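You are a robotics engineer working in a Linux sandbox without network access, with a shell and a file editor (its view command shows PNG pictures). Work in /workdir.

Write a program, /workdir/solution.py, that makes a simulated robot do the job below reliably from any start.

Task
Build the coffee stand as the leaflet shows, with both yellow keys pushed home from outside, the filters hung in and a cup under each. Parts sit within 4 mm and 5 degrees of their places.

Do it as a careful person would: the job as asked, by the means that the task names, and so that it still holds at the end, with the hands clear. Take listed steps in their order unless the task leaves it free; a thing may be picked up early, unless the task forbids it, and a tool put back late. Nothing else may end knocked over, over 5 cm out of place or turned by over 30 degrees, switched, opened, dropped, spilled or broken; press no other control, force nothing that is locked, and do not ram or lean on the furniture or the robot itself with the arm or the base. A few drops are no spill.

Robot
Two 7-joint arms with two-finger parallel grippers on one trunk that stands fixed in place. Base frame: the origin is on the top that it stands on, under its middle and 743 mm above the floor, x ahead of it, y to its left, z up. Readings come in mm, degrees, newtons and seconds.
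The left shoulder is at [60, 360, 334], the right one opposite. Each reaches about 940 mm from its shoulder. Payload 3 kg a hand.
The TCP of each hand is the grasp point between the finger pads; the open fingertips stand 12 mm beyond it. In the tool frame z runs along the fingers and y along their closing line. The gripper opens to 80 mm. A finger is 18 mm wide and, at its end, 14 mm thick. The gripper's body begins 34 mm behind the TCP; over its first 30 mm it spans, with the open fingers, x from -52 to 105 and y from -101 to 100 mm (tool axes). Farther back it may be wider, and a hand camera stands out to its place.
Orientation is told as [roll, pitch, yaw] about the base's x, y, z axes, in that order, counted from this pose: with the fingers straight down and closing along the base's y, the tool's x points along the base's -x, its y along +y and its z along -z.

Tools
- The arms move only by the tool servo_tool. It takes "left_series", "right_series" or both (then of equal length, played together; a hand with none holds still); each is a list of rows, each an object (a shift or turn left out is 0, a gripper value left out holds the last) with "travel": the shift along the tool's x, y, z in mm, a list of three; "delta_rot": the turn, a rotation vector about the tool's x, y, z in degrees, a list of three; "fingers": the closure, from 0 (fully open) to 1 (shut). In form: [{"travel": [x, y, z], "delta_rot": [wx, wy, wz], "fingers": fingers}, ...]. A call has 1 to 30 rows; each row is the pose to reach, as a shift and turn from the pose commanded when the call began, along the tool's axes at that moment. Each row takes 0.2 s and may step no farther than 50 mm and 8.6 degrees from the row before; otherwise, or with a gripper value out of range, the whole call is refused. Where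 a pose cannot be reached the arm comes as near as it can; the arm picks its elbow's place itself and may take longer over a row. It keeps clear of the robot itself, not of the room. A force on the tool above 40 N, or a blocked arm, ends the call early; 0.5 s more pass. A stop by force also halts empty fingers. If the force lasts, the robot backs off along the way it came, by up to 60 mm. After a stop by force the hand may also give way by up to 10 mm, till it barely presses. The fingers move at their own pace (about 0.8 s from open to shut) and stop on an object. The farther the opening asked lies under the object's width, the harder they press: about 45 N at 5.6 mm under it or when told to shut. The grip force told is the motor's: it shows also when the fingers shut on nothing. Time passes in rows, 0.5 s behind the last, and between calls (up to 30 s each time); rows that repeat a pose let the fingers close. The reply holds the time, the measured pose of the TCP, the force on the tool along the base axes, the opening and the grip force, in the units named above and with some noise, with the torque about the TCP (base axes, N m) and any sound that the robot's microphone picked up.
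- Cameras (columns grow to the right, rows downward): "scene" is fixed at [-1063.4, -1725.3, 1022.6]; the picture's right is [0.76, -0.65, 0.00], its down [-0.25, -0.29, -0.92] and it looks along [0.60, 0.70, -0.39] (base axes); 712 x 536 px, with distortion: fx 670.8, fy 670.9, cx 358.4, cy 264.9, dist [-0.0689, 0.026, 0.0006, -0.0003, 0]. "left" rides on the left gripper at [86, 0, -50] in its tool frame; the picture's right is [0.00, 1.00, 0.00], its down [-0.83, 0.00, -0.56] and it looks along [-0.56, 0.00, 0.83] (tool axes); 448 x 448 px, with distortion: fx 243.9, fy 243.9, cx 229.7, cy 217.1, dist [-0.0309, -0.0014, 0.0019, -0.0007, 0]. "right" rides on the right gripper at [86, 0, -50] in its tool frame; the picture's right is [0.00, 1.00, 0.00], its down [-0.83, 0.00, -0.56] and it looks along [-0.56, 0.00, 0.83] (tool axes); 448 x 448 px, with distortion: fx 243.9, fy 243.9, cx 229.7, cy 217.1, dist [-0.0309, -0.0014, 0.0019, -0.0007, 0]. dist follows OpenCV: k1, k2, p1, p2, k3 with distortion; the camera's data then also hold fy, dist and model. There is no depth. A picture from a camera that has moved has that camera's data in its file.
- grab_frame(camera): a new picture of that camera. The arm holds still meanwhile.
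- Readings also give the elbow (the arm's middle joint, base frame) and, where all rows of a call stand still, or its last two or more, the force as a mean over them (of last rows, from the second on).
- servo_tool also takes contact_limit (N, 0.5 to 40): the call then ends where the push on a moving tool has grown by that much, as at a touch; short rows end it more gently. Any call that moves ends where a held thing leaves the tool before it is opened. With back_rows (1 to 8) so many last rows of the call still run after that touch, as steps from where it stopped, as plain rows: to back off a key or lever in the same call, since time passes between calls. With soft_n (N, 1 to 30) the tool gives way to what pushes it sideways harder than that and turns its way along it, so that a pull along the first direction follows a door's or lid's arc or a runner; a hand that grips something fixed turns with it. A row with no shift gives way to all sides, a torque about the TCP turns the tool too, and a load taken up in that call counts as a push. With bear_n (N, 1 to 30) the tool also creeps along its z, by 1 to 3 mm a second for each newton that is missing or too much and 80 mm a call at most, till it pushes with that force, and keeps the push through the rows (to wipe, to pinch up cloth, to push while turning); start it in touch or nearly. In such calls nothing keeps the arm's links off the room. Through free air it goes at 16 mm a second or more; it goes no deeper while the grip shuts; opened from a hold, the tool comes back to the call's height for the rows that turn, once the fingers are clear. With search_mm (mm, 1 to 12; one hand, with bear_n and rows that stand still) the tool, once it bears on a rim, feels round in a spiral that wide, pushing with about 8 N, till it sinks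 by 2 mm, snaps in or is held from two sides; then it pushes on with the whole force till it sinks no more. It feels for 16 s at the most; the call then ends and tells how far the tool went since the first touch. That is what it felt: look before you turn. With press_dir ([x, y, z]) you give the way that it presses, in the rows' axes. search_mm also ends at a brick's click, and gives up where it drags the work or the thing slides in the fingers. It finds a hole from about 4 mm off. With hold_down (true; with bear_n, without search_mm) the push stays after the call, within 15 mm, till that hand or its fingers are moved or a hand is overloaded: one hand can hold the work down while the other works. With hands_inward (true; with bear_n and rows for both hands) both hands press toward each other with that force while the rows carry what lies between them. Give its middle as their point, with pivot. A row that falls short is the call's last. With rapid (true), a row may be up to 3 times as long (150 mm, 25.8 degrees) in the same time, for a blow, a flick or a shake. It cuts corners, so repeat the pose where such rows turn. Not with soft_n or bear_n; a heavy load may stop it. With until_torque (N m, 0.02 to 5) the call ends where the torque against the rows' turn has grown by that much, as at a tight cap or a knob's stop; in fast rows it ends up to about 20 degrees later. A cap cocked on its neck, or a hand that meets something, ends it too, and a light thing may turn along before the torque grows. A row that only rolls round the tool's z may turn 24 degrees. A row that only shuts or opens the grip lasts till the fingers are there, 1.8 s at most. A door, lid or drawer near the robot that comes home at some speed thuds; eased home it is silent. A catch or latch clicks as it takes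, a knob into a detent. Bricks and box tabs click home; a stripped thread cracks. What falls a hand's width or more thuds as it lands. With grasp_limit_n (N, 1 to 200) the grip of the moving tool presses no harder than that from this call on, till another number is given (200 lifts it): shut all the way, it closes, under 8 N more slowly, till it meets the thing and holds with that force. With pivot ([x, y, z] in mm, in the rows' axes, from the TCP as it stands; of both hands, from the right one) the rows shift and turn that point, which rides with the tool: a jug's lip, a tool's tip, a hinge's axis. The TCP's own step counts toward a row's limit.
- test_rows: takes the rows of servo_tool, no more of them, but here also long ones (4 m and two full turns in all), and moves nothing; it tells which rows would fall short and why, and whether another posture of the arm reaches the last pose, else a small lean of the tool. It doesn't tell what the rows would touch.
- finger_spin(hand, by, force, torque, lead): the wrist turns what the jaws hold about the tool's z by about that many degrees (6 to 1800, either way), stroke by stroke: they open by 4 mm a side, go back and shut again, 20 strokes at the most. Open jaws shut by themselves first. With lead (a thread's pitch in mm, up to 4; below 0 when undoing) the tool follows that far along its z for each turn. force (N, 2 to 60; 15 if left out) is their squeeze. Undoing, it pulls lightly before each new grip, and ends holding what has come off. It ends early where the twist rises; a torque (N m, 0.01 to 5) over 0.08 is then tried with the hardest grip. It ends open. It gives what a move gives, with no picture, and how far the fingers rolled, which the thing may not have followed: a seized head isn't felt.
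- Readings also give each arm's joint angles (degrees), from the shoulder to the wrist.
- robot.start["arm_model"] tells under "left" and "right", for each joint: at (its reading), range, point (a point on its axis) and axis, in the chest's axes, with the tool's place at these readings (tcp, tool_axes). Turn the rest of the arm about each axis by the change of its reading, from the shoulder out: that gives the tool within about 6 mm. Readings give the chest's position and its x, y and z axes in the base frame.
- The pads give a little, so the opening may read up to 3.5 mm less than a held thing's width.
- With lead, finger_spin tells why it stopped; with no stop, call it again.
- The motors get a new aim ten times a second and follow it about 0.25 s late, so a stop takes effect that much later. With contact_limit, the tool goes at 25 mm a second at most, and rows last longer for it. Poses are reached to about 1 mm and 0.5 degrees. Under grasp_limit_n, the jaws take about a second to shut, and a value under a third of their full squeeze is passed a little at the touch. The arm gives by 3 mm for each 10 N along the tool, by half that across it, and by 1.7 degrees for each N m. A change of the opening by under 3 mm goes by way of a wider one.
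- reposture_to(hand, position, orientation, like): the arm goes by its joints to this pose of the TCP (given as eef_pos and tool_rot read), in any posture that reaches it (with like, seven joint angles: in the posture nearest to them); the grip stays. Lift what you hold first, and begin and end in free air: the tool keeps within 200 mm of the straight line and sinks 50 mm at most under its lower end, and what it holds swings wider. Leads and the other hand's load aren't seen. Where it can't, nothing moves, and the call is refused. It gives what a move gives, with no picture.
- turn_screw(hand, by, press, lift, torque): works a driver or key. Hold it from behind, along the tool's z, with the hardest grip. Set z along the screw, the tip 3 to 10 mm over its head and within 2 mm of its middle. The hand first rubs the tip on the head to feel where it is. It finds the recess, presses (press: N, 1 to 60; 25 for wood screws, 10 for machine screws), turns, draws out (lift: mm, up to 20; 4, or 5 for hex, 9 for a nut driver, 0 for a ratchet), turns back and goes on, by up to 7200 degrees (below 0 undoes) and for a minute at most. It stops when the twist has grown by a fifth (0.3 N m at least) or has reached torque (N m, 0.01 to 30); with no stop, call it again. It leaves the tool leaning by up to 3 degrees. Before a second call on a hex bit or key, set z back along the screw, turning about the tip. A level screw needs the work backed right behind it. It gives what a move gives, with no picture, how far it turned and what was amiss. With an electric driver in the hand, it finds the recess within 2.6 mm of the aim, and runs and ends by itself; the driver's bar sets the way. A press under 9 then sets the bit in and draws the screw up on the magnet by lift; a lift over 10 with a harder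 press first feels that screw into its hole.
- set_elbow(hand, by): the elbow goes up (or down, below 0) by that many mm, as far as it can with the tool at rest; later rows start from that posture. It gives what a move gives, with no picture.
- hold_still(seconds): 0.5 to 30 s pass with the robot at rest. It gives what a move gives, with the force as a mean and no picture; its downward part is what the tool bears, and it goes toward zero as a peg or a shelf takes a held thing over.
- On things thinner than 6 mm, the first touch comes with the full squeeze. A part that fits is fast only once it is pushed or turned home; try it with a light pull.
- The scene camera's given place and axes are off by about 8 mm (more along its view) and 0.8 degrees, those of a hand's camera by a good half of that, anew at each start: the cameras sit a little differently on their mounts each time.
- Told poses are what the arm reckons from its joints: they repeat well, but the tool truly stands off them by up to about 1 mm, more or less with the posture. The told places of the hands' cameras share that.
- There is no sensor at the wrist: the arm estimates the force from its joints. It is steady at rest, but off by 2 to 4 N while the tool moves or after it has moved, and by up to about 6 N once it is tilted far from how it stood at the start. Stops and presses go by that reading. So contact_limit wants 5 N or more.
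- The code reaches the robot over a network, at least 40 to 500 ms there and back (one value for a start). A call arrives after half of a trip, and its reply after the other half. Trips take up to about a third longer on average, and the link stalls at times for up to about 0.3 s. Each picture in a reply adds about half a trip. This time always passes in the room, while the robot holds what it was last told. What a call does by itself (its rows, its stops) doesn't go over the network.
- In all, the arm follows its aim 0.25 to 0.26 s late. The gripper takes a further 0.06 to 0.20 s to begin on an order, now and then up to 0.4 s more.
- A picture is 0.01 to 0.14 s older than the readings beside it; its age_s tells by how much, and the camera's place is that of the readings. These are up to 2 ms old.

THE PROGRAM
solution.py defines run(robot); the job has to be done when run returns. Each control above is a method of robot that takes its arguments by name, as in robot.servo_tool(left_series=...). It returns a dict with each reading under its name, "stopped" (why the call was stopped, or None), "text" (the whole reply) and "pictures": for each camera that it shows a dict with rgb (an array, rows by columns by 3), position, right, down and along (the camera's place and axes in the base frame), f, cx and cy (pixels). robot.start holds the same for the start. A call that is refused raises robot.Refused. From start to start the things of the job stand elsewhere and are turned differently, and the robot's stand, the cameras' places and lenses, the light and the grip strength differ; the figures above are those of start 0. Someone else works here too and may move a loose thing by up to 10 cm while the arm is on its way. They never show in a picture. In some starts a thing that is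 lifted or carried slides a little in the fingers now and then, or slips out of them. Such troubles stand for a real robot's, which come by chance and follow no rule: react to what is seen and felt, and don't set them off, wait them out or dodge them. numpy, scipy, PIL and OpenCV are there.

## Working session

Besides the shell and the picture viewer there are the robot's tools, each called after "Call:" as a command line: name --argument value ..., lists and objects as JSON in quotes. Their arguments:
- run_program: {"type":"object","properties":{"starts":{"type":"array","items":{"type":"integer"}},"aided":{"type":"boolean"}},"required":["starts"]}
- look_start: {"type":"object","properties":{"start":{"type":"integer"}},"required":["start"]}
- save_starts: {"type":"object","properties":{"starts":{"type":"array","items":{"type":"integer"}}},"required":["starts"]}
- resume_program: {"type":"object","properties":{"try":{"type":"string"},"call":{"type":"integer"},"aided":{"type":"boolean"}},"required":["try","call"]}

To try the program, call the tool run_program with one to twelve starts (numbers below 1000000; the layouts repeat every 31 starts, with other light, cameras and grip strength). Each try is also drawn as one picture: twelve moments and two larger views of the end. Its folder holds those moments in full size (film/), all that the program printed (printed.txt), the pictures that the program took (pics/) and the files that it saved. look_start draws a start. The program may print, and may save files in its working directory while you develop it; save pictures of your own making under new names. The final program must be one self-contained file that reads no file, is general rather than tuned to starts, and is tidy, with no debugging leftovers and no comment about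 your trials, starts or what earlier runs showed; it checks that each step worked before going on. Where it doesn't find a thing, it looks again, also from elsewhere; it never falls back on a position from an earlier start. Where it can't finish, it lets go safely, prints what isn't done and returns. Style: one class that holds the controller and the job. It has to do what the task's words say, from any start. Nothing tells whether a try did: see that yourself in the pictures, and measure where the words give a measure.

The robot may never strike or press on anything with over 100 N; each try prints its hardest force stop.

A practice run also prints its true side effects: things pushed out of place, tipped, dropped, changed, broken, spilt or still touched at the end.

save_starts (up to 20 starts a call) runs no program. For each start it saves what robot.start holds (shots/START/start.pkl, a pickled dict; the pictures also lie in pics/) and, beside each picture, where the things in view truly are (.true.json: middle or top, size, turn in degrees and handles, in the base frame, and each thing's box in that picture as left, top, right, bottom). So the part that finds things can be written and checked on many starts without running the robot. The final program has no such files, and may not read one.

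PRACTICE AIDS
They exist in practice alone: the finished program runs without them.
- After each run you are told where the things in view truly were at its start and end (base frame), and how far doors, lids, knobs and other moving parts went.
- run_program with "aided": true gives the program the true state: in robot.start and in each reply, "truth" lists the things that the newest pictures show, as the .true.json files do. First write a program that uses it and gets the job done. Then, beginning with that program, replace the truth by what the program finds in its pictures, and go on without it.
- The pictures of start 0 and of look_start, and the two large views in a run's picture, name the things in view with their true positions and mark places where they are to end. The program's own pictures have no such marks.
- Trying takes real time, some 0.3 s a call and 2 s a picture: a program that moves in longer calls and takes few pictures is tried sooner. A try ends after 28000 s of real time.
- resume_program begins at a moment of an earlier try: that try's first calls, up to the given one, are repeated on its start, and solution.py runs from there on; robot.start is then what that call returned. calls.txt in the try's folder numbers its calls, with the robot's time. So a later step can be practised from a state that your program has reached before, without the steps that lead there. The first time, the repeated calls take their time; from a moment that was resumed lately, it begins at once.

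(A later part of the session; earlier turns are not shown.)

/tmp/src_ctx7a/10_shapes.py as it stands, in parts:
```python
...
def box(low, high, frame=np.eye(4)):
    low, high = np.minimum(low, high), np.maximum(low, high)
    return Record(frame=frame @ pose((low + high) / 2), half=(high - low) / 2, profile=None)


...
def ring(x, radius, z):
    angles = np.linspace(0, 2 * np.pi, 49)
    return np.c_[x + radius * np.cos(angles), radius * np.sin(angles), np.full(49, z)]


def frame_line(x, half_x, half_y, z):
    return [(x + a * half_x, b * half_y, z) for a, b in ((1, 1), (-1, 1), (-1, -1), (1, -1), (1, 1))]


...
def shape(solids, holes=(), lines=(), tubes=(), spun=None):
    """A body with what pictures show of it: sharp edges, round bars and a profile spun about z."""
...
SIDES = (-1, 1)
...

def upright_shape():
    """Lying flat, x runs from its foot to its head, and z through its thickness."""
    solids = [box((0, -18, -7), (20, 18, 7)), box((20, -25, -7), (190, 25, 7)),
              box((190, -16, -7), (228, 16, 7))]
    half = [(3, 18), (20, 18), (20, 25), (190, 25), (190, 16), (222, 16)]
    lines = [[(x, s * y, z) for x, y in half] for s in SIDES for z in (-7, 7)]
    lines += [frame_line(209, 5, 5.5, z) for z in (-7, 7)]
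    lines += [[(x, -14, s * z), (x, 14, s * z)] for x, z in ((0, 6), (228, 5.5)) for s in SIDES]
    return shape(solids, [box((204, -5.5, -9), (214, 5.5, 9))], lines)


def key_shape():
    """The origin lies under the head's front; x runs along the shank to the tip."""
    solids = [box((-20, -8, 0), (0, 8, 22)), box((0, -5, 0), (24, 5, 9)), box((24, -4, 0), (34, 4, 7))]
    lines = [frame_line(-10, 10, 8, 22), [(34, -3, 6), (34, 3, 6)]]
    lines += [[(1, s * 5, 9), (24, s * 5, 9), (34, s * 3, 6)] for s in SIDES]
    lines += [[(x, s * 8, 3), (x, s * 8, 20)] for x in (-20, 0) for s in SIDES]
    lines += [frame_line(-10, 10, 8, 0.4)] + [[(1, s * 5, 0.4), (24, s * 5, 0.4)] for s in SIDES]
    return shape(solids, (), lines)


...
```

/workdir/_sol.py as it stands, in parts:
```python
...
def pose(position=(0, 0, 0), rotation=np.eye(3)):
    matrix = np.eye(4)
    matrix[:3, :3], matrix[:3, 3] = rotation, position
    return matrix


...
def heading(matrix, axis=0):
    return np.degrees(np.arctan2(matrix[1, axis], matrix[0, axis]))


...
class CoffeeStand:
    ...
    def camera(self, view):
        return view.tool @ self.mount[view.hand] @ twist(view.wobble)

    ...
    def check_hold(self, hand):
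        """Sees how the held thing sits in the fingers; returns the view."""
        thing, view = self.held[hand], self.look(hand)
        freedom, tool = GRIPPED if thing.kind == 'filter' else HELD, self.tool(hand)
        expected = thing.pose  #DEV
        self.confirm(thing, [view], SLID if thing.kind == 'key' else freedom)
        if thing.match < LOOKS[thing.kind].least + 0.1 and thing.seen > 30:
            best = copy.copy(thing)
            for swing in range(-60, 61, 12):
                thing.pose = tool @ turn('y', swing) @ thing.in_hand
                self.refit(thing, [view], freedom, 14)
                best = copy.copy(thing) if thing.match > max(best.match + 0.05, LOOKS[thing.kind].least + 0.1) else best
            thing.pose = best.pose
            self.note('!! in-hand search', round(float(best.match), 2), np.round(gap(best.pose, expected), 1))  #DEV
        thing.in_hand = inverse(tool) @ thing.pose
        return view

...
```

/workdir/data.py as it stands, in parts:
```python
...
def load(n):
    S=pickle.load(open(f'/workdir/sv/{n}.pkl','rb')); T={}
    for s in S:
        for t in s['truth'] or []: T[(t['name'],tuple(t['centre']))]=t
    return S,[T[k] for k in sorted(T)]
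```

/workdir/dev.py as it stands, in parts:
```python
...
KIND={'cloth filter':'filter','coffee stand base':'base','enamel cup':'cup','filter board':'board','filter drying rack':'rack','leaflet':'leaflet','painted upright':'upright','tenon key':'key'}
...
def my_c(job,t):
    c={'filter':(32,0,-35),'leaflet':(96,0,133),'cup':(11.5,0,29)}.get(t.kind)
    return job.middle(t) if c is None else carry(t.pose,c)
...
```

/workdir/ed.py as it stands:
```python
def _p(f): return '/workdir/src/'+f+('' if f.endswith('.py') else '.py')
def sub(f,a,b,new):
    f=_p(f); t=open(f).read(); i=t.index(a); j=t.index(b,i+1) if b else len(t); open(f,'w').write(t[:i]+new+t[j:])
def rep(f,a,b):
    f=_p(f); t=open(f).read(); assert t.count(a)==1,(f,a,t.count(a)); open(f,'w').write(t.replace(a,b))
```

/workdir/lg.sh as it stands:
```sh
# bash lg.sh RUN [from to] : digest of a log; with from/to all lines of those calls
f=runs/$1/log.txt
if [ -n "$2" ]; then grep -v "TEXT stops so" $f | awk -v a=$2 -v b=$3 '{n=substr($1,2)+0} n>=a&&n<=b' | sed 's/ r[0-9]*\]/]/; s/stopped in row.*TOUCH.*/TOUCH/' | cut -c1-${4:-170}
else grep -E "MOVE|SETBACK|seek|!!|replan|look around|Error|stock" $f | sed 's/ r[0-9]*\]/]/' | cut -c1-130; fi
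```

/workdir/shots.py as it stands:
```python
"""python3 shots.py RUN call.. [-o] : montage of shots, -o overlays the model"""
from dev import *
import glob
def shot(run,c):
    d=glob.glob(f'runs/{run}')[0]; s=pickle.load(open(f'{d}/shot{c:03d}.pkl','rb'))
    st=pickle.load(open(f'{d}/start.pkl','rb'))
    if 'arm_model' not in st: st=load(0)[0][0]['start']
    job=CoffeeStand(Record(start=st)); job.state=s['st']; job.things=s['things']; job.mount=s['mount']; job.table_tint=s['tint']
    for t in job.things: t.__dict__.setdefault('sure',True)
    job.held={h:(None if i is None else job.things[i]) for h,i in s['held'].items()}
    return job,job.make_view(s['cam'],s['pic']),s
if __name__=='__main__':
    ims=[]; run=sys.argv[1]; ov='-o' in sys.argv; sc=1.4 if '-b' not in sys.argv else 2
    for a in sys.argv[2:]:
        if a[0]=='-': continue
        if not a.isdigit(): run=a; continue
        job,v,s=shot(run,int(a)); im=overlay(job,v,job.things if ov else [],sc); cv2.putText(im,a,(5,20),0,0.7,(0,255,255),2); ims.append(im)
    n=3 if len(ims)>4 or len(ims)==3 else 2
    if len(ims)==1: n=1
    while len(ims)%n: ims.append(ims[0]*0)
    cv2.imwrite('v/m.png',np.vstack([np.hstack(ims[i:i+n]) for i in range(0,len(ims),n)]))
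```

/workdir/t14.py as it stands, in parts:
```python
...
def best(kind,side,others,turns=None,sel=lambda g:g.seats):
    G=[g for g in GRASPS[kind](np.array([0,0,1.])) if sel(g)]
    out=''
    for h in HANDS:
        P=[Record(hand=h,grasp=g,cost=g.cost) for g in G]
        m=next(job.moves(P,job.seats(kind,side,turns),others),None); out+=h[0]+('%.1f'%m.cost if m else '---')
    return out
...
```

View /workdir/v/m.png

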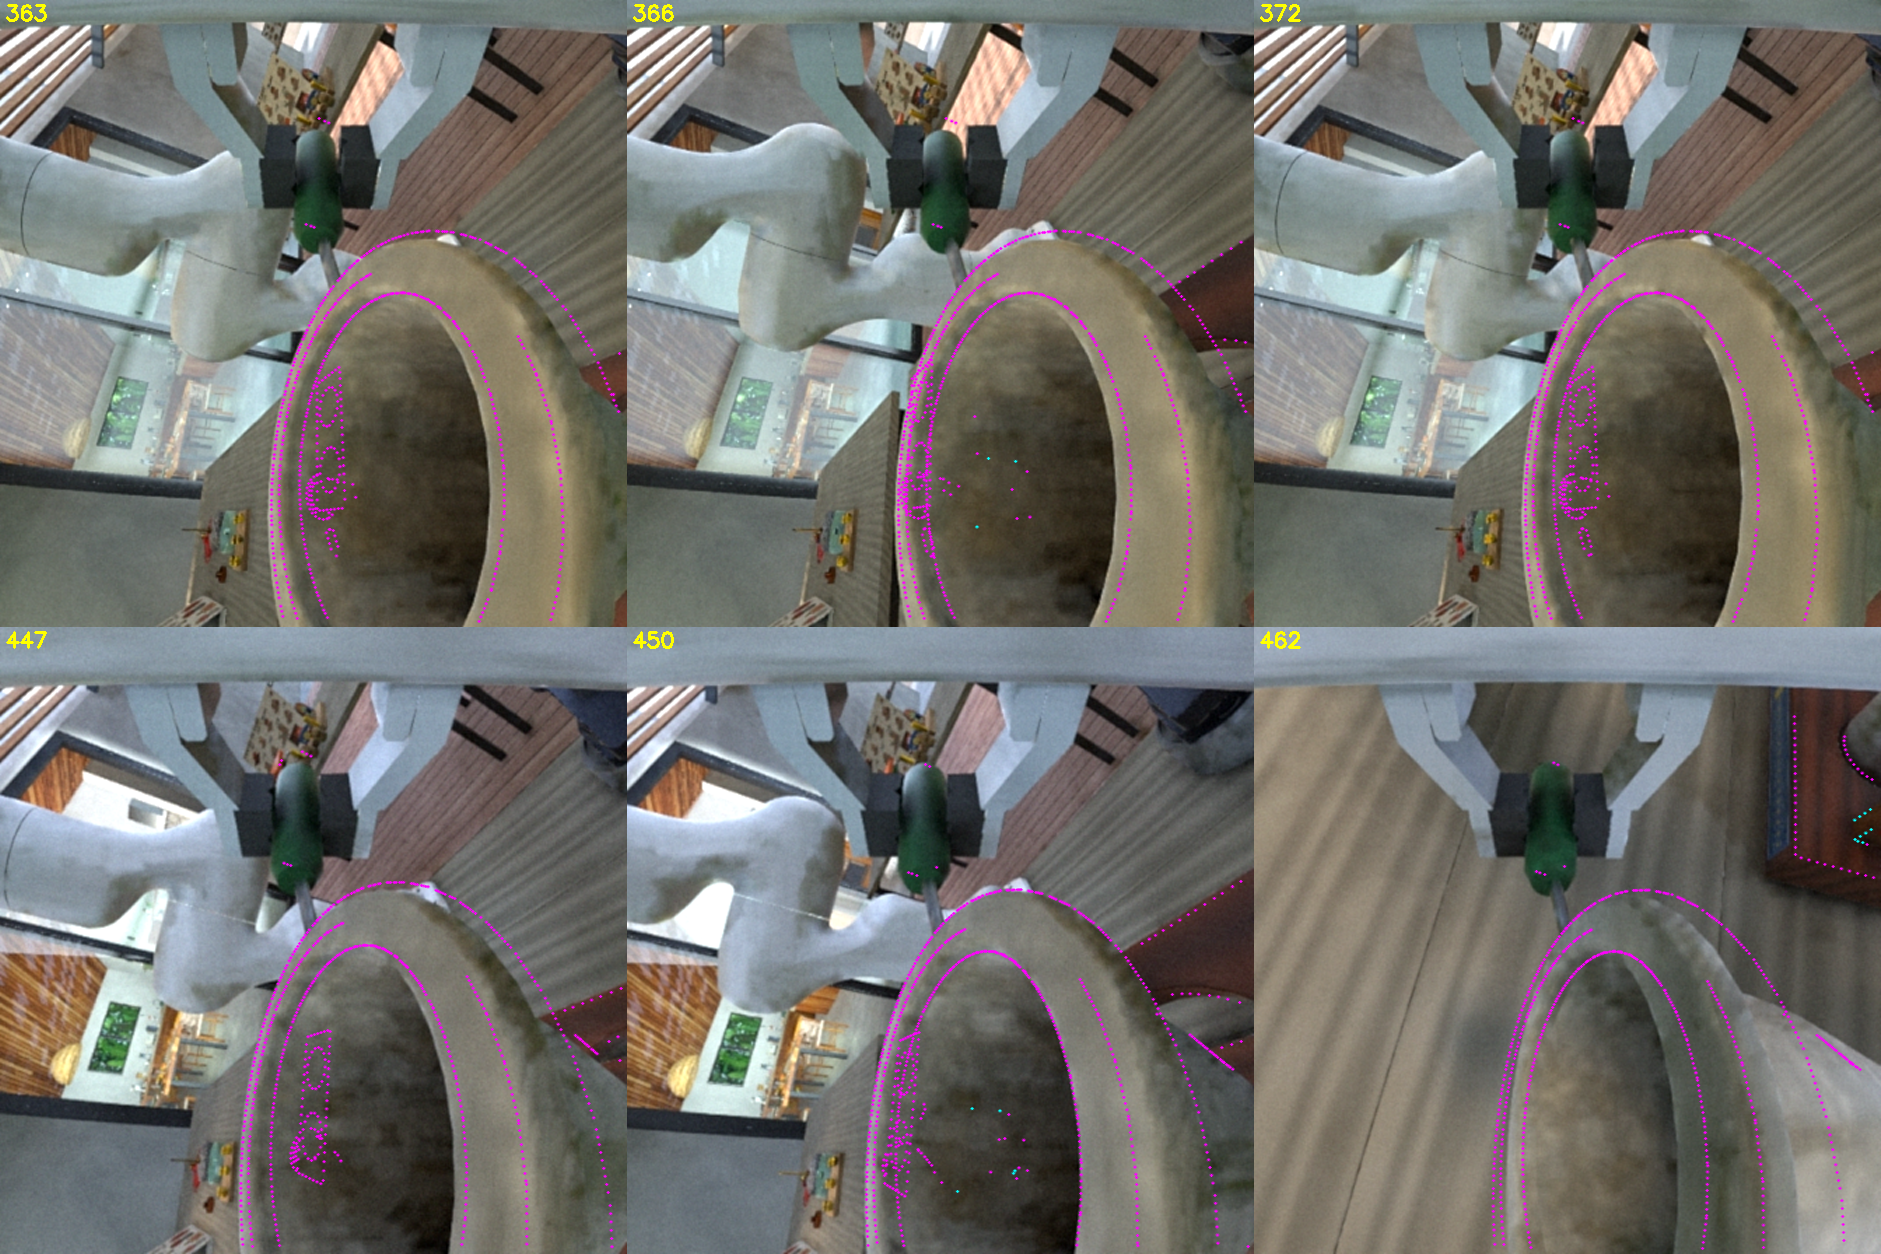

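```bash
cd /workdir && cat > t28.py <<'E'
"""t28.py kind RUNGLOB : in-hand estimates against the truth"""
from shots import *
import os
kind=sys.argv[1]; E=[]
for d in sorted(sum((glob.glob('runs/'+g) for g in sys.argv[2:]),[])):
    run=os.path.basename(d)
    for f in sorted(glob.glob(d+'/shot*.pkl')):
        c=int(f[-7:-4]); s=pickle.load(open(f,'rb')); h=s['cam']
        if s['held'][h] is None or s['things'][s['held'][h]].kind!=kind: continue
        job,v,s=shot(run,c); t=job.held[h]; job.look=lambda h:v
        T=[x for x in s['truth'] or [] if KIND[x['name']]==kind]
        if not T: continue
        x=min(T,key=lambda x:np.linalg.norm(my_c(job,t)-x['centre'])); e0=my_c(job,t)-x['centre']
        job.check_hold(h); e=my_c(job,t)-x['centre']; cam=job.camera(v)
        tilt=np.degrees(np.arccos(min(1,abs(t.pose[2,0]) if kind=='upright' else t.pose[2,2])))
        dy=(heading(t.pose)-x['yaw']+{'key':180}.get(kind,0)+90)%180-90 if kind!='upright' else 0
        print(run[2:].replace('start',''),c,h[0],'m%.2f'%t.match,'was',e0.round(1),'now',e.round(1),'cam',(e@cam[:3,:3]).round(1),'tilt %.0f/%d dyaw %.0f'%(tilt,x['tilt'],dy))
        E.append(np.r_[e@cam[:3,:3]])
print(np.median(E,0),np.std(E,0))
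E
python3 t28.py filter '016*'
```

```text
6_1 363 r m0.20 was [-1.1  1.5  0.2] now [-1.1  1.5  0.2] cam [-0.5  1.8 -0.6] tilt 0/0 dyaw -1
6_1 366 r m0.35 was [-1.5  2.   0.4] now [-1.5  2.   0.4] cam [-0.5  2.3 -0.8] tilt 0/0 dyaw -2
6_1 372 r m0.34 was [-1.4  1.5 -0. ] now [-0.9  2.1  0.3] cam [-0.6  1.9 -1.2] tilt 0/0 dyaw -5
6_1 375 r m0.25 was [-0.4  1.8  0.1] now [-0.3  1.6  0. ] cam [-0.6  1.  -1.2] tilt 0/0 dyaw -4
6_1 399 r m0.55 was [1.  1.2 0.1] now [1.  1.2 0.1] cam [ 0.7  1.3 -0.6] tilt 0/0 dyaw 1
6_1 402 r m0.54 was [1.6 1.8 0.5] now [1.6 1.8 0.5] cam [ 0.8  2.2 -0.9] tilt 0/0 dyaw 1
6_1 427 l m0.00 was [-0.6 -0.5 -0.4] now [-0.6 -0.5 -0.4] cam [0.6 0.3 0.6] tilt 0/1 dyaw -0
6_1 430 l m0.00 was [-0.4 -0.1 -0.6] now [-0.4 -0.1 -0.6] cam [ 0.2 -0.   0.7] tilt 0/1 dyaw 0
6_1 472 l m0.00 was [-1.3  0.4 -0.3] now [-1.3  0.4 -0.3] cam [-0.4  0.8  1. ] tilt 0/0 dyaw -0
6_1 475 l m0.00 was [-0.4  0.  -0.3] now [-0.4  0.  -0.3] cam [0.  0.2 0.5] tilt 0/0 dyaw -0
6_21 507 r m0.71 was [0.  0.6 0.6] now [ 3.1 -2.7  0.5] cam [-2.8  1.   2.9] tilt 3/1 dyaw -1
6_21 510 r m0.67 was [ 2.7 -3.1 -0.4] now [ 1.6 -2.8  0. ] cam [-2.2 -0.4  2.3] tilt 0/3 dyaw -1
6_21 528 r m0.72 was [0.2 3.3 2.7] now [ 2.5 -6.2  0.2] cam [-4.5 -0.4  4.9] tilt 4/2 dyaw -2
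6_21 531 r m0.67 was [ 2.4 -6.6 -0.4] now [-0.8  2.6  0.6] cam [ 1.6  0.7 -2.2] tilt 6/5 dyaw 2
6_21 575 r m0.78 was [1.3 2.5 0.4] now [1.5 1.6 0.5] cam [-0.2 -0.3 -2.2] tilt 1/0 dyaw 1
6_21 578 r m0.74 was [1.1 1.1 0.7] now [-0.   0.4  0.6] cam [ 0.4  0.4 -0.6] tilt 0/1 dyaw 1
6_21 601 r m0.00 was [-1.5 -3.8 -0.4] now [-1.5 -3.8 -0.4] cam [3.8 0.8 1.6] tilt 0/5 dyaw 0
6_21 604 r m0.00 was [-1.8 -3.7  0.2] now [-1.8 -3.7  0.2] cam [3.7 1.4 1.2] tilt 0/5 dyaw -0
6_7 193 r m0.54 was [ 0.7 -0.1  0.8] now [ 1.1  0.8 -0.3] cam [0.5 1.  0.8] tilt 72/72 dyaw -1
6_7 447 r m0.31 was [-1.5  2.4  0.2] now [-1.1  0.3  0.2] cam [0.  1.1 0.3] tilt 0/0 dyaw 0
6_7 450 r m0.36 was [-1.5  0.3  0.5] now [-1.4  0.5  0.5] cam [0.2 1.5 0.3] tilt 0/0 dyaw 0
6_7 462 r m0.06 was [ 1.7  0.4 -1. ] now [ 1.7  0.4 -1. ] cam [ 1.9 -0.2  0.8] tilt 73/77 dyaw 0
6_7 504 r m0.20 was [-1.7  3.4  0.5] now [-0.7  2.4  0.3] cam [-0.8  1.6 -1.8] tilt 1/1 dyaw -4
6_7 507 r m0.43 was [-1.3  2.1  0.7] now [-1.3  2.1  0.8] cam [-0.2  2.  -1.6] tilt 0/0 dyaw -3
6_7 551 r m0.41 was [ 1.2 -0.2  0.8] now [ 1.2 -2.9  1.1] cam [-0.2  2.7 -2. ] tilt 3/2 dyaw -6
6_7 554 r m0.46 was [ 1.3 -3.5  0.3] now [ 1.2 -3.5  0.2] cam [-1.2  2.6 -2.3] tilt 0/1 dyaw -6
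6_7 582 r m0.28 was [-0.7  0.   0.5] now [-0.7  0.   0.5] cam [ 0.1  0.9 -0.1] tilt 0/1 dyaw 1
6_7 585 r m0.14 was [-0.5 -0.2  0.1] now [-0.5 -0.2  0.1] cam [0.2 0.5 0.3] tilt 0/1 dyaw 1
[0.03 0.98 0.1 ] [1.61 0.88 1.64]
```

```bash
cd /workdir && python3 t28.py upright '016*' '015*' | awk 'NR%2==1 || /^\[/'
```

```text
5_1 163 r m0.90 was [ 0.6  0.5 -1.9] now [0.7 2.5 0.4] cam [-0.7  0.4  2.5] tilt 0/0 dyaw 0
5_1 189 r m0.93 was [-0.2 -0.7  0.6] now [-0.2 -3.1  0.8] cam [-0.2  0.8  3.1] tilt 0/0 dyaw 0
5_12 170 l m0.88 was [1.3 0.4 4.1] now [ 0.3  0.6 -2.3] cam [ 0.6 -0.3  2.3] tilt 86/94 dyaw 0
5_12 192 l m0.90 was [0.7 2.4 1. ] now [0.7 2.3 0.9] cam [-0.8  0.7  2.3] tilt 0/0 dyaw 0
5_12 218 l m0.92 was [ 0.4 -1.9  6.5] now [ 0.4 -2.   2.9] cam [0.3 2.9 2.1] tilt 0/0 dyaw 0
5_12 229 l m0.92 was [ 0.2 -2.3  2.4] now [ 0.2 -2.2  3.2] cam [0.1 3.1 2.3] tilt 0/0 dyaw 0
5_12 240 l m0.93 was [ 0.7 -2.2  2.6] now [ 0.7 -2.2  3.4] cam [0.6 3.2 2.4] tilt 0/0 dyaw 0
5_12 276 r m0.95 was [ 0.4 -4.8  5. ] now [0.2 2.  1.3] cam [-0.3  0.4  2.3] tilt 1/1 dyaw 0
5_17 145 r m0.84 was [0.4 2.9 1.9] now [ 0.4 -2.8 -9.2] cam [ 0.5 -9.2  2.7] tilt 3/3 dyaw 0
5_17 174 l m0.91 was [0.2 0.  0.2] now [ 0.3  1.7 -1.1] cam [-0.3 -1.1  1.7] tilt 0/0 dyaw 0
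5_7 167 r m0.86 was [0.1 0.7 6.4] now [ 0.  -1.8  4.4] cam [0.  4.4 1.8] tilt 1/0 dyaw 0
5_7 197 l m0.93 was [-0.1 -0.  -0. ] now [-0.1  2.  -0.5] cam [ 0.1 -0.5  2. ] tilt 0/0 dyaw 0
6_1 149 l m0.92 was [-0.   0.   0.2] now [0.  2.3 0.2] cam [-0.  -0.2  2.3] tilt 0/0 dyaw 0
6_1 178 r m0.93 was [ 0.2 -0.7  1. ] now [ 0.2 -2.7  0.9] cam [0.2 0.9 2.7] tilt 0/0 dyaw 0
6_17 124 r m0.87 was [ 0.3 -0.1 -0. ] now [ 0.1 -2.4 -1.4] cam [ 0.1 -1.4  2.4] tilt 0/0 dyaw 0
6_17 153 l m0.93 was [0.5 0.5 1.6] now [0.5 2.  1.1] cam [-0.5  1.1  2. ] tilt 0/0 dyaw 0
6_21 114 r m0.54 was [-0.7 -0.6 10.2] now [-1.1 -2.2 14.7] cam [  0.9   9.1 -11.7] tilt 87/90 dyaw 0
6_21 147 r m0.94 was [-1.8  0.5 14.5] now [ 1.   1.6 -1. ] cam [0.9 1.6 1. ] tilt 75/75 dyaw 0
6_21 209 r m0.83 was [ -3.7 -16.3   0.2] now [ -2.6 -10.9  -1. ] cam [ 0.7 -9.8 -5.5] tilt 90/90 dyaw 0
6_21 234 r m0.92 was [-0.1 -2.8  1. ] now [-0.1 -2.7  1. ] cam [-0.2  0.8  2.8] tilt 0/0 dyaw 0
6_21 269 r m0.93 was [0.1 2.9 0.9] now [0.1 2.8 0.5] cam [-0.1  0.5  2.8] tilt 0/0 dyaw 0
6_21 295 r m0.81 was [-1.1 17.  -6.1] now [-1.5 29.6 -7. ] cam [ 1.6 -8.2 29.3] tilt 12/12 dyaw 0
6_21 325 l m0.92 was [ 0.4  1.  -0.3] now [0.4 2.6 0.2] cam [-0.4  0.2  2.6] tilt 0/0 dyaw 0
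6_7 222 r m0.88 was [ 0.4  0.  -0.4] now [ 0.5 -2.3 -2.7] cam [ 0.5 -2.7  2.3] tilt 0/0 dyaw 0
6_7 259 l m0.93 was [-0.1  0.2 -0.2] now [-0.1  1.7 -0.1] cam [ 0.1 -0.1  1.7] tilt 0/0 dyaw 0
[0.03 0.44 2.33] [0.56 3.7  6.35]
```

```bash
cd /workdir && for r in 7 17; do grep -m1 -B3 "stops so far" runs/016_start$r/log.txt | cut -c1-220; done; bash lg.sh 016_start7 97 139 200 | grep -vE "repos|CHECKP|stand \[|  look|truth" | cut -c1-150; echo;  bash lg.sh 016_start21 613 644 200 | grep -vE "CHECKP|stand \[|  look|truth" | cut -c1-150
```

```text
[98 157s r265]   servo l  [ 230.1 -205.3   80.3] F [ 1.7 -0.6 -0.2] op 59.7 
[99 160s r269]   servo l contac=7 [ 230.6 -206.3   39.1] F [1.6 0.  4.6] op 59.7 
[100 161s r270]   servo l  [ 230.5 -205.1   39.3] F [0.6 3.  1.4] op 41.9 stopped in row 1 (left hand): the force on the tool passed its limit at 40 N (the readings are from after the 
[100 161s r270]      TEXT stops so far: 1, the hardest at 40 N
[93 158s r255]   servo l  [237.9 -44.2  49.5] F [  1.4  -1.7 -10.6] op 41.8 
[94 163s r261]   servo l  [321.9  -8.4  47.2] F [  2.2  -2.  -11.4] op 41.8 
[95 164s r263]   servo l contac=12 [322.4  -7.8  39.9] F [  2.5  -2.4 -10.7] op 41.9 stopped in row 2 (left hand): the force on the tool passed its limit at 40 N (the readings are from after the 
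[95 164s r263]      TEXT stops so far: 1, the hardest at 40 N
[97 156s] confirm base 0.72 215 [2.  0.1]
[98 157s]   servo l  [ 230.1 -205.3   80.3] F [ 1.7 -0.6 -0.2] op 59.7 
[99 160s]   servo l contac=7 [ 230.6 -206.3   39.1] F [1.6 0.  4.6] op 59.7 
[100 161s]   servo l  [ 230.5 -205.1   39.3] F [0.6 3.  1.4] op 41.9 stopped in row 1 (left hand): the force on the tool passed its limit at 40 N (the
[101 163s]   servo l  [ 229.8 -206.2   48.5] F [ 2.   0.9 -4. ] op 43.9 
[102 168s]   servo l  [ 283.8 -116.9   48.1] F [ 0.7 -4.7 -2.7] op 43.9 
[103 174s]   servo l  [336.6 -25.9  48.9] F [ 0.8 -1.1  0.2] op 43.9 
[104 175s]   servo l contac=12 [337.2 -26.4  38. ] F [ 1.4  0.5 -1.6] op 43.9 
[105 176s]   servo l  [337.2 -26.4  37.9] F [ 2.   0.  -1.1] op 59.7 
[106 178s]   servo l  [337.1 -26.4  62.6] F [ 0.5 -1.3 -3.9] op 59.7 
[107 179s]   servo l  [336.7 -26.6 128.1] F [ 2.3 -0.6 -2.8] op 59.7 
[108 180s]   servo l  [336.8 -26.7 127.9] F [ 2.2  0.  -3.5] op 79.9 
[115 187s] confirm base 0.14 530 [1.1 0.2]
[120 196s]   servo r  [ 292.8 -691.2  458.9] F [0.2 0.6 0.6] op 79.9 
[123 200s] confirm base 0.81 663 [3.4 0.1]
[123 200s] seek base True [ 228.4 -205.9   15. ] [0. 0. 1.] 0.81 False
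[123 200s] MOVE base left to None False [336.4 -25.9  -0. ] cost 0.2 w 43
[126 208s]   servo l  [291.6 691.3 459.1] F [ 1.3 -1.6 -3.6] op 59.7 
[129 213s] confirm base 0.72 216 [1.8 0. ]
[130 214s]   servo l  [ 230.5 -206.2   79.9] F [ 2.7  0.1 -3. ] op 59.7 
[131 217s]   servo l contac=7 [ 230.3 -205.7   39. ] F [1.9 2.8 4. ] op 59.7 
[132 218s]   servo l  [ 230.3 -205.6   39.1] F [2.2 0.2 4.4] op 41.9 
[133 220s]   servo l  [ 230.3 -204.7   41.3] F [  1.1  -0.6 -14.2] op 41.9 
[136 225s]   servo l  [ 244.4 -181.3   47.6] F [ 2.9 -1.2 -2.8] op 42.2 
[137 226s]   servo l  [ 244.4 -181.2   47.6] F [ 2.6 -0.9 -2.6] op 60.1 
[138 227s]   servo l  [ 244.8 -181.1   72.6] F [ 2.8 -1.1 -0.9] op 60.1 
[139 229s]   servo l  [ 243.9 -181.   137.5] F [ 2.5 -0.5 -2.8] op 60.1 
[139 229s] SETBACK the base slipped out of the fingers

[613 1048s]   repos r dq=8 [ 446.8 -353.7  206.1] F [ 0.2  0.6 -0.2] op 60.5 
[614 1049s]   repos r dq=2 [ 360.1 -538.9  163.9] F [1.4 0.6 0.3] op 60.5 
[615 1049s] confirm rack 0.91 284 [0.3 0.2]
[616 1051s]   servo r  [ 345.8 -507.9  126.4] F [-0.1  0.4  0.3] op 60.5 
[617 1054s]   servo r contac=7 [ 334.  -484.1   96.4] F [-0.1  0.3  0.5] op 60.5 
[618 1055s]   servo r  [ 334.1 -484.4   96.5] F [0.8 0.2 0.8] op 36.0 
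[619 1056s]   servo r contac=25 [ 333.7 -483.9  106.4] F [ 0.1  0.6 -2.5] op 36.0 
[621 1060s]   servo r  [ 334.  -484.6  186.6] F [ 0.8 -0.7 -0.9] op 36.0 
[621 1060s] SETBACK the rack slipped out of the fingers
[622 1061s]   servo r  [ 334.  -484.5  186.6] F [ 0.5  0.2 -0.7] op 79.9 
[623 1063s]   repos r dq=2 [ 379.7 -460.8  204.4] F [-0.3  0.3 -0.2] op 79.9 
[624 1065s]   repos r dq=0 [ 429.2 -419.7  232.1] F [-0.5 -1.1  0.3] op 79.9 
[626 1067s]   repos r dq=1 [ 397.1 -476.   234.3] F [-0.7  0.4 -0.7] op 79.9 
[627 1069s]   repos r dq=1 [ 357.1 -522.4  234.9] F [0.5 0.2 0.5] op 79.9 
[628 1071s]   repos r dq=1 [ 314.1 -556.7  234.1] F [-0.6  0.4  0.1] op 79.9 
[629 1073s]   repos r dq=2 [ 268.7 -580.2  231.5] F [-0.5 -0.8 -0.7] op 79.9 
[631 1075s]   repos r dq=4 [ 427.6 -516.9  241.4] F [-0.5  1.8 -0.9] op 79.9 
[632 1075s] confirm rack 0.91 577 [0.7 0.4]
[632 1075s] seek rack True [ 334.4 -484.4   50.3] [0. 0. 1.] 0.91 False
[632 1075s] MOVE rack right to None True [ 253.4 -578.    -0. ] cost 2.4 w 38
[633 1077s]   servo r  [ 427.2 -517.3  241.5] F [-0.5  1.1 -0.9] op 60.1 
[634 1079s]   repos r dq=0 [ 386.9 -525.5  195.9] F [0.1 0.4 0.7] op 60.1 
[635 1082s]   repos r dq=1 [ 360.6 -537.5  164.4] F [ 1.2  0.2 -0.8] op 60.1 
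[636 1082s] confirm rack 0.91 271 [1.7 0.2]
[637 1084s]   servo r  [ 346.7 -506.2  127.5] F [-0.8  0.2 -0.2] op 60.1 
[638 1086s]   servo r contac=7 [ 335.  -483.4   96.5] F [-0.3  0.1  0.1] op 60.1 
[639 1088s]   servo r  [ 334.7 -483.    96.7] F [0.3 0.2 0.1] op 36.0 
[640 1089s]   servo r contac=25 [ 334.8 -482.8  106.8] F [-0.8  0.8 -3.7] op 36.0 
[641 1091s]   servo r  [ 334.5 -483.6  186.9] F [ 0.7  0.9 -3.9] op 36.0 
[644 1096s]   servo r  [ 254.  -577.9  186.5] F [ 0.7 -0.9  0.2] op 36.0 
[644 1096s] SETBACK the rack slipped out of the fingers
```

```bash
cd /workdir && python3 - <<'E'
from ed import *
sub('10_shapes','def upright_shape','def key_shape','''def upright_shape():
    """Lying flat, x runs from its foot to its head, and z through its thickness. Both faces are painted."""
    solids = [box((0, -18, -7), (20, 18, 7)), box((20, -25, -7), (190, 25, 7)),
              box((190, -16, -7), (228, 16, 7))]
    half = [(3, 17.8), (20, 17.8), (20, HW), (190, HW), (190, 15.8), (222, 15.8)]
    lines = [[(x, s * y, z) for x, y in half] for s in SIDES for z in (-7, 7)]
    lines += [frame_line(209, 5, 5.5, z) for z in (-7, 7)]
    lines += [[(x, -14, s * z), (x, 14, s * z)] for x, z in ((0, 6), (228, 5.5)) for s in SIDES]
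    lines += [ring(105 + s * x, 2.6, z) for x in (21, 41, 61) for s in SIDES for z in (-7, 7)]
    lines += [ring(105, 2.2, z) for z in (-7, 7)]
    lines += [[(105 + s * x, -17, z), (105 + s * x, 17, z)] for x in (72.3, 73.5) for s in SIDES for z in (-7, 7)]
    return shape(solids, [box((204, -5.5, -9), (214, 5.5, 9))], lines)


'''.replace('HW','25'))
E
python3 t28.py upright '016*' '015*' | awk 'NR%3==1 || /^\[/' | cut -c1-12,48-; sed -i 's/(20, 25), (190, 25), (190, 15.8)/(20, 24.5), (190, 24.5), (190, 15.8)/' src/10_shapes.py;  python3 t28.py upright '016*' '015*' | awk 'NR%2==1 || /^\[/' | sed 's/was.*cam/cam/'
```

```text
5_1 163 r m0.2 0.6] cam [-0.7  0.6  2.2] tilt 0/0 dyaw 0
5_1 192 r m0-2.8  0.3] cam [-0.1  0.3  2.8] tilt 0/0 dyaw 0
5_12 192 l m 1. ] cam [-0.8  0.9  2.4] tilt 0/0 dyaw 0
5_12 226 l m -2.1  0.8] cam [0.5 0.8 2.2] tilt 1/0 dyaw 0
5_12 240 l m -1.3  0.3] cam [0.6 0.2 1.4] tilt 0/0 dyaw 0
5_12 279 r m 1.2] cam [-0.5  0.5  1.8] tilt 0/0 dyaw 0
5_17 174 l m 0.9] cam [-0.1  0.9  0.2] tilt 1/0 dyaw 0
5_7 170 r m0-1.8 -0.7] cam [ 0.2 -0.8  1.8] tilt 0/0 dyaw 0
6_1 149 l m0.  0.3] cam [-0.1  0.2  1. ] tilt 0/0 dyaw 0
6_1 181 r m0-3.1  0.1] cam [0.3 0.1 3.1] tilt 0/0 dyaw 0
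6_17 153 l m 1.4] cam [-0.6  1.3  1. ] tilt 0/0 dyaw 0
6_21 124 r m  1.9 10.3] cam [ 0.6  6.6 -8.1] tilt 90/90 dyaw 0
6_21 209 r m-3.7 -18.1  -1. ] cam [  0.7 -15.8  -9.7] tilt 90/90 dyaw 0
6_21 266 r m  2.8  0.6] cam [0.  0.6 2.8] tilt 1/1 dyaw 0
6_21 295 r m 16.9  1.2] cam [ 1.2  0.5 16.9] tilt 1/12 dyaw 0
6_21 328 l m 0.2] cam [-0.2  0.2  2.4] tilt 0/0 dyaw 0
6_7 259 l m0 1.  -0.2] cam [ 0.1 -0.2  1. ] tilt 1/0 dyaw 0
[0.01 0.36 1
5_1 163 r m0.93 cam [-0.6  0.7  0.5] tilt 0/0 dyaw 0
5_1 189 r m0.93 cam [-0.1  0.8  0.9] tilt 0/0 dyaw 0
5_12 170 l m0.93 cam [0.6 0.5 0.9] tilt 86/94 dyaw 0
5_12 192 l m0.94 cam [-0.8  1.1  0.9] tilt 0/0 dyaw 0
5_12 218 l m0.96 cam [0.4 1.2 0.8] tilt 0/0 dyaw 0
5_12 229 l m0.96 cam [0.1 0.9 1.1] tilt 0/0 dyaw 0
5_12 240 l m0.96 cam [0.6 0.6 1. ] tilt 0/0 dyaw 0
5_12 276 r m0.95 cam [-0.3  0.9  1.2] tilt 1/1 dyaw 0
5_17 145 r m0.95 cam [0.4 1.1 0.4] tilt 3/3 dyaw 0
5_17 174 l m0.93 cam [-0.3  0.6 -0. ] tilt 1/0 dyaw 0
5_7 167 r m0.95 cam [-0.   0.6 -0.2] tilt 0/0 dyaw 0
5_7 197 l m0.95 cam [ 0.2 -0.1  0.3] tilt 0/0 dyaw 0
6_1 149 l m0.94 cam [0.  0.4 0.5] tilt 0/0 dyaw 0
6_1 178 r m0.93 cam [0.3 1.  0.8] tilt 0/0 dyaw 0
6_17 124 r m0.91 cam [0.1 0.1 0.3] tilt 0/0 dyaw 0
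6_17 153 l m0.95 cam [-0.6  1.7  0.3] tilt 0/0 dyaw 0
6_21 114 r m0.61 cam [  0.4   6.4 -15.7] tilt 85/90 dyaw 0
6_21 147 r m0.90 cam [ 0.9  0.9 -0.3] tilt 75/75 dyaw 0
6_21 209 r m0.74 cam [  0.6 -16.8 -11.7] tilt 90/90 dyaw 0
6_21 234 r m0.95 cam [-0.2  1.2  1. ] tilt 0/0 dyaw 0
6_21 269 r m0.95 cam [-0.1  1.2  1.7] tilt 0/0 dyaw 0
6_21 295 r m0.67 cam [ 1.5 -3.2 28.4] tilt 12/12 dyaw 0
6_21 325 l m0.94 cam [-0.4  0.6  0.6] tilt 1/0 dyaw 0
6_7 222 r m0.93 cam [ 0.4 -0.3  0.2] tilt 1/0 dyaw 0
6_7 259 l m0.92 cam [0.1 0.  0.1] tilt 0/0 dyaw 0
[0.04 0.72 0.5 ] [0.53 3.29 7.03]
```

```bash
cd /workdir && sed -i 's/(20, 24.5), (190, 24.5)/(20, 24.4), (190, 24.4)/' src/10_shapes.py && python3 - <<'E'
from ed import *
rep('85_hands',"            thing.pose = best.pose\n","            thing.pose, thing.match = best.pose, best.match\n")
E
for k in key cup board rack; do echo $k; python3 t28.py $k '016*' | awk 'NR%2==1 || /^\[/' | sed 's/now.*cam/cam/' | cut -c1-100; done
```

```text
key
6_1 85 r m0.70 was [ 0.3 -0.6 -0.1] cam [-0.5  0.6  1.6] tilt 0/0 dyaw -0
6_1 281 r m0.76 was [ 0.7 -0.2 -0.5] cam [-0.7 -0.9  0.1] tilt 0/0 dyaw 0
6_1 308 l m0.80 was [0.5 0.3 0.1] cam [ 0.5 -0.1 -0.3] tilt 0/0 dyaw -0
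6_17 66 l m0.84 was [ 2.1  0.5 -0.7] cam [-0.   1.3  3. ] tilt 0/0 dyaw 0
6_21 430 r m0.75 was [-0.9  1.2  0.2] cam [0.9 0.8 0.9] tilt 0/0 dyaw -0
6_21 454 r m0.68 was [-1.   0.5  0.3] cam [1.  1.6 2. ] tilt 0/0 dyaw -0
6_7 84 r m0.72 was [ 0.1  1.2 -0.5] cam [ 0.4  0.3 -0.4] tilt 0/0 dyaw 0
6_7 369 r m0.77 was [-0.5  1.1 -1.2] cam [0.5 0.5 1.1] tilt 0/5 dyaw -0
6_7 396 l m0.82 was [ 0.7  0.8 -0.2] cam [ 0.7 -1.   0.1] tilt 0/0 dyaw 0
[0.13 0.59 0.8 ] [0.65 0.86 1.2 ]
cup
6_1 67 r m0.88 was [ 0.8 -0.3 -0.3] cam [-0.1  0.8 -1. ] tilt 1/0 dyaw -2
6_1 208 r m0.93 was [-0.1 -0.1  0.6] cam [-0.1  0.3 -0.6] tilt 0/0 dyaw -2
6_1 233 r m0.78 was [0.2 0.2 0.6] cam [ 0.1 -0.1 -1. ] tilt 0/1 dyaw 0
6_17 204 l m0.69 was [ 3.3  0.4 -0.4] cam [-1.7 -0.2 -2. ] tilt 3/0 dyaw 4
6_17 237 r m0.76 was [  3.6 -18.8   2.6] cam [19.  -2.2 -0.2] tilt 23/159 dyaw -60
6_21 354 l m0.90 was [ 1.   0.7 -0.2] cam [0.  0.8 0.2] tilt 1/0 dyaw 2
6_21 379 r m0.83 was [ 0.1 -0.6  0. ] cam [-0.6  0.1 -2.6] tilt 2/1 dyaw -3
6_7 66 r m0.81 was [0.1 0.1 0.2] cam [ 0.1  1.2 -0.9] tilt 1/0 dyaw 0
6_7 293 r m0.91 was [-0.6 -0.3  0.9] cam [-0.6  0.1 -1.2] tilt 0/1 dyaw -2
6_7 319 r m0.70 was [0.8 0.6 3.7] cam [-0.2  1.1 -3.8] tilt 0/2 dyaw -1
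[-0.06  0.6  -0.99] [4.34 0.78 1.25]
board
6_1 46 l m0.89 was [-1.1 -1.2 -0.1] cam [-0.1  0.5  0.7] tilt 0/0 dyaw -0
6_1 258 l m0.85 was [0.8 0.  0.1] cam [-0.1  0.7  0.3] tilt 0/0 dyaw -0
6_21 405 l m0.82 was [0.1 0.4 2.2] cam [0.6 0.  1.1] tilt 1/0 dyaw -0
6_7 46 l m0.78 was [0.4 0.5 0.7] cam [-0.2  0.8  1.8] tilt 0/0 dyaw -0
6_7 343 l m0.85 was [ 1.3  0.1 -1.1] cam [0.1 0.5 1.7] tilt 0/0 dyaw -0
[-0.14  0.48  1.11] [0.36 0.49 0.62]
rack
6_21 549 r m0.88 was [-0.2  0.2 -1.3] cam [-0.   0.   1.6] tilt 0/0 dyaw -90
6_7 526 r m0.90 was [1.1 0.9 0.1] cam [-0.1  1.1  0.3] tilt 0/0 dyaw -89
[-0.08  1.16  1.03] [0.49 1.29 2.15]
```

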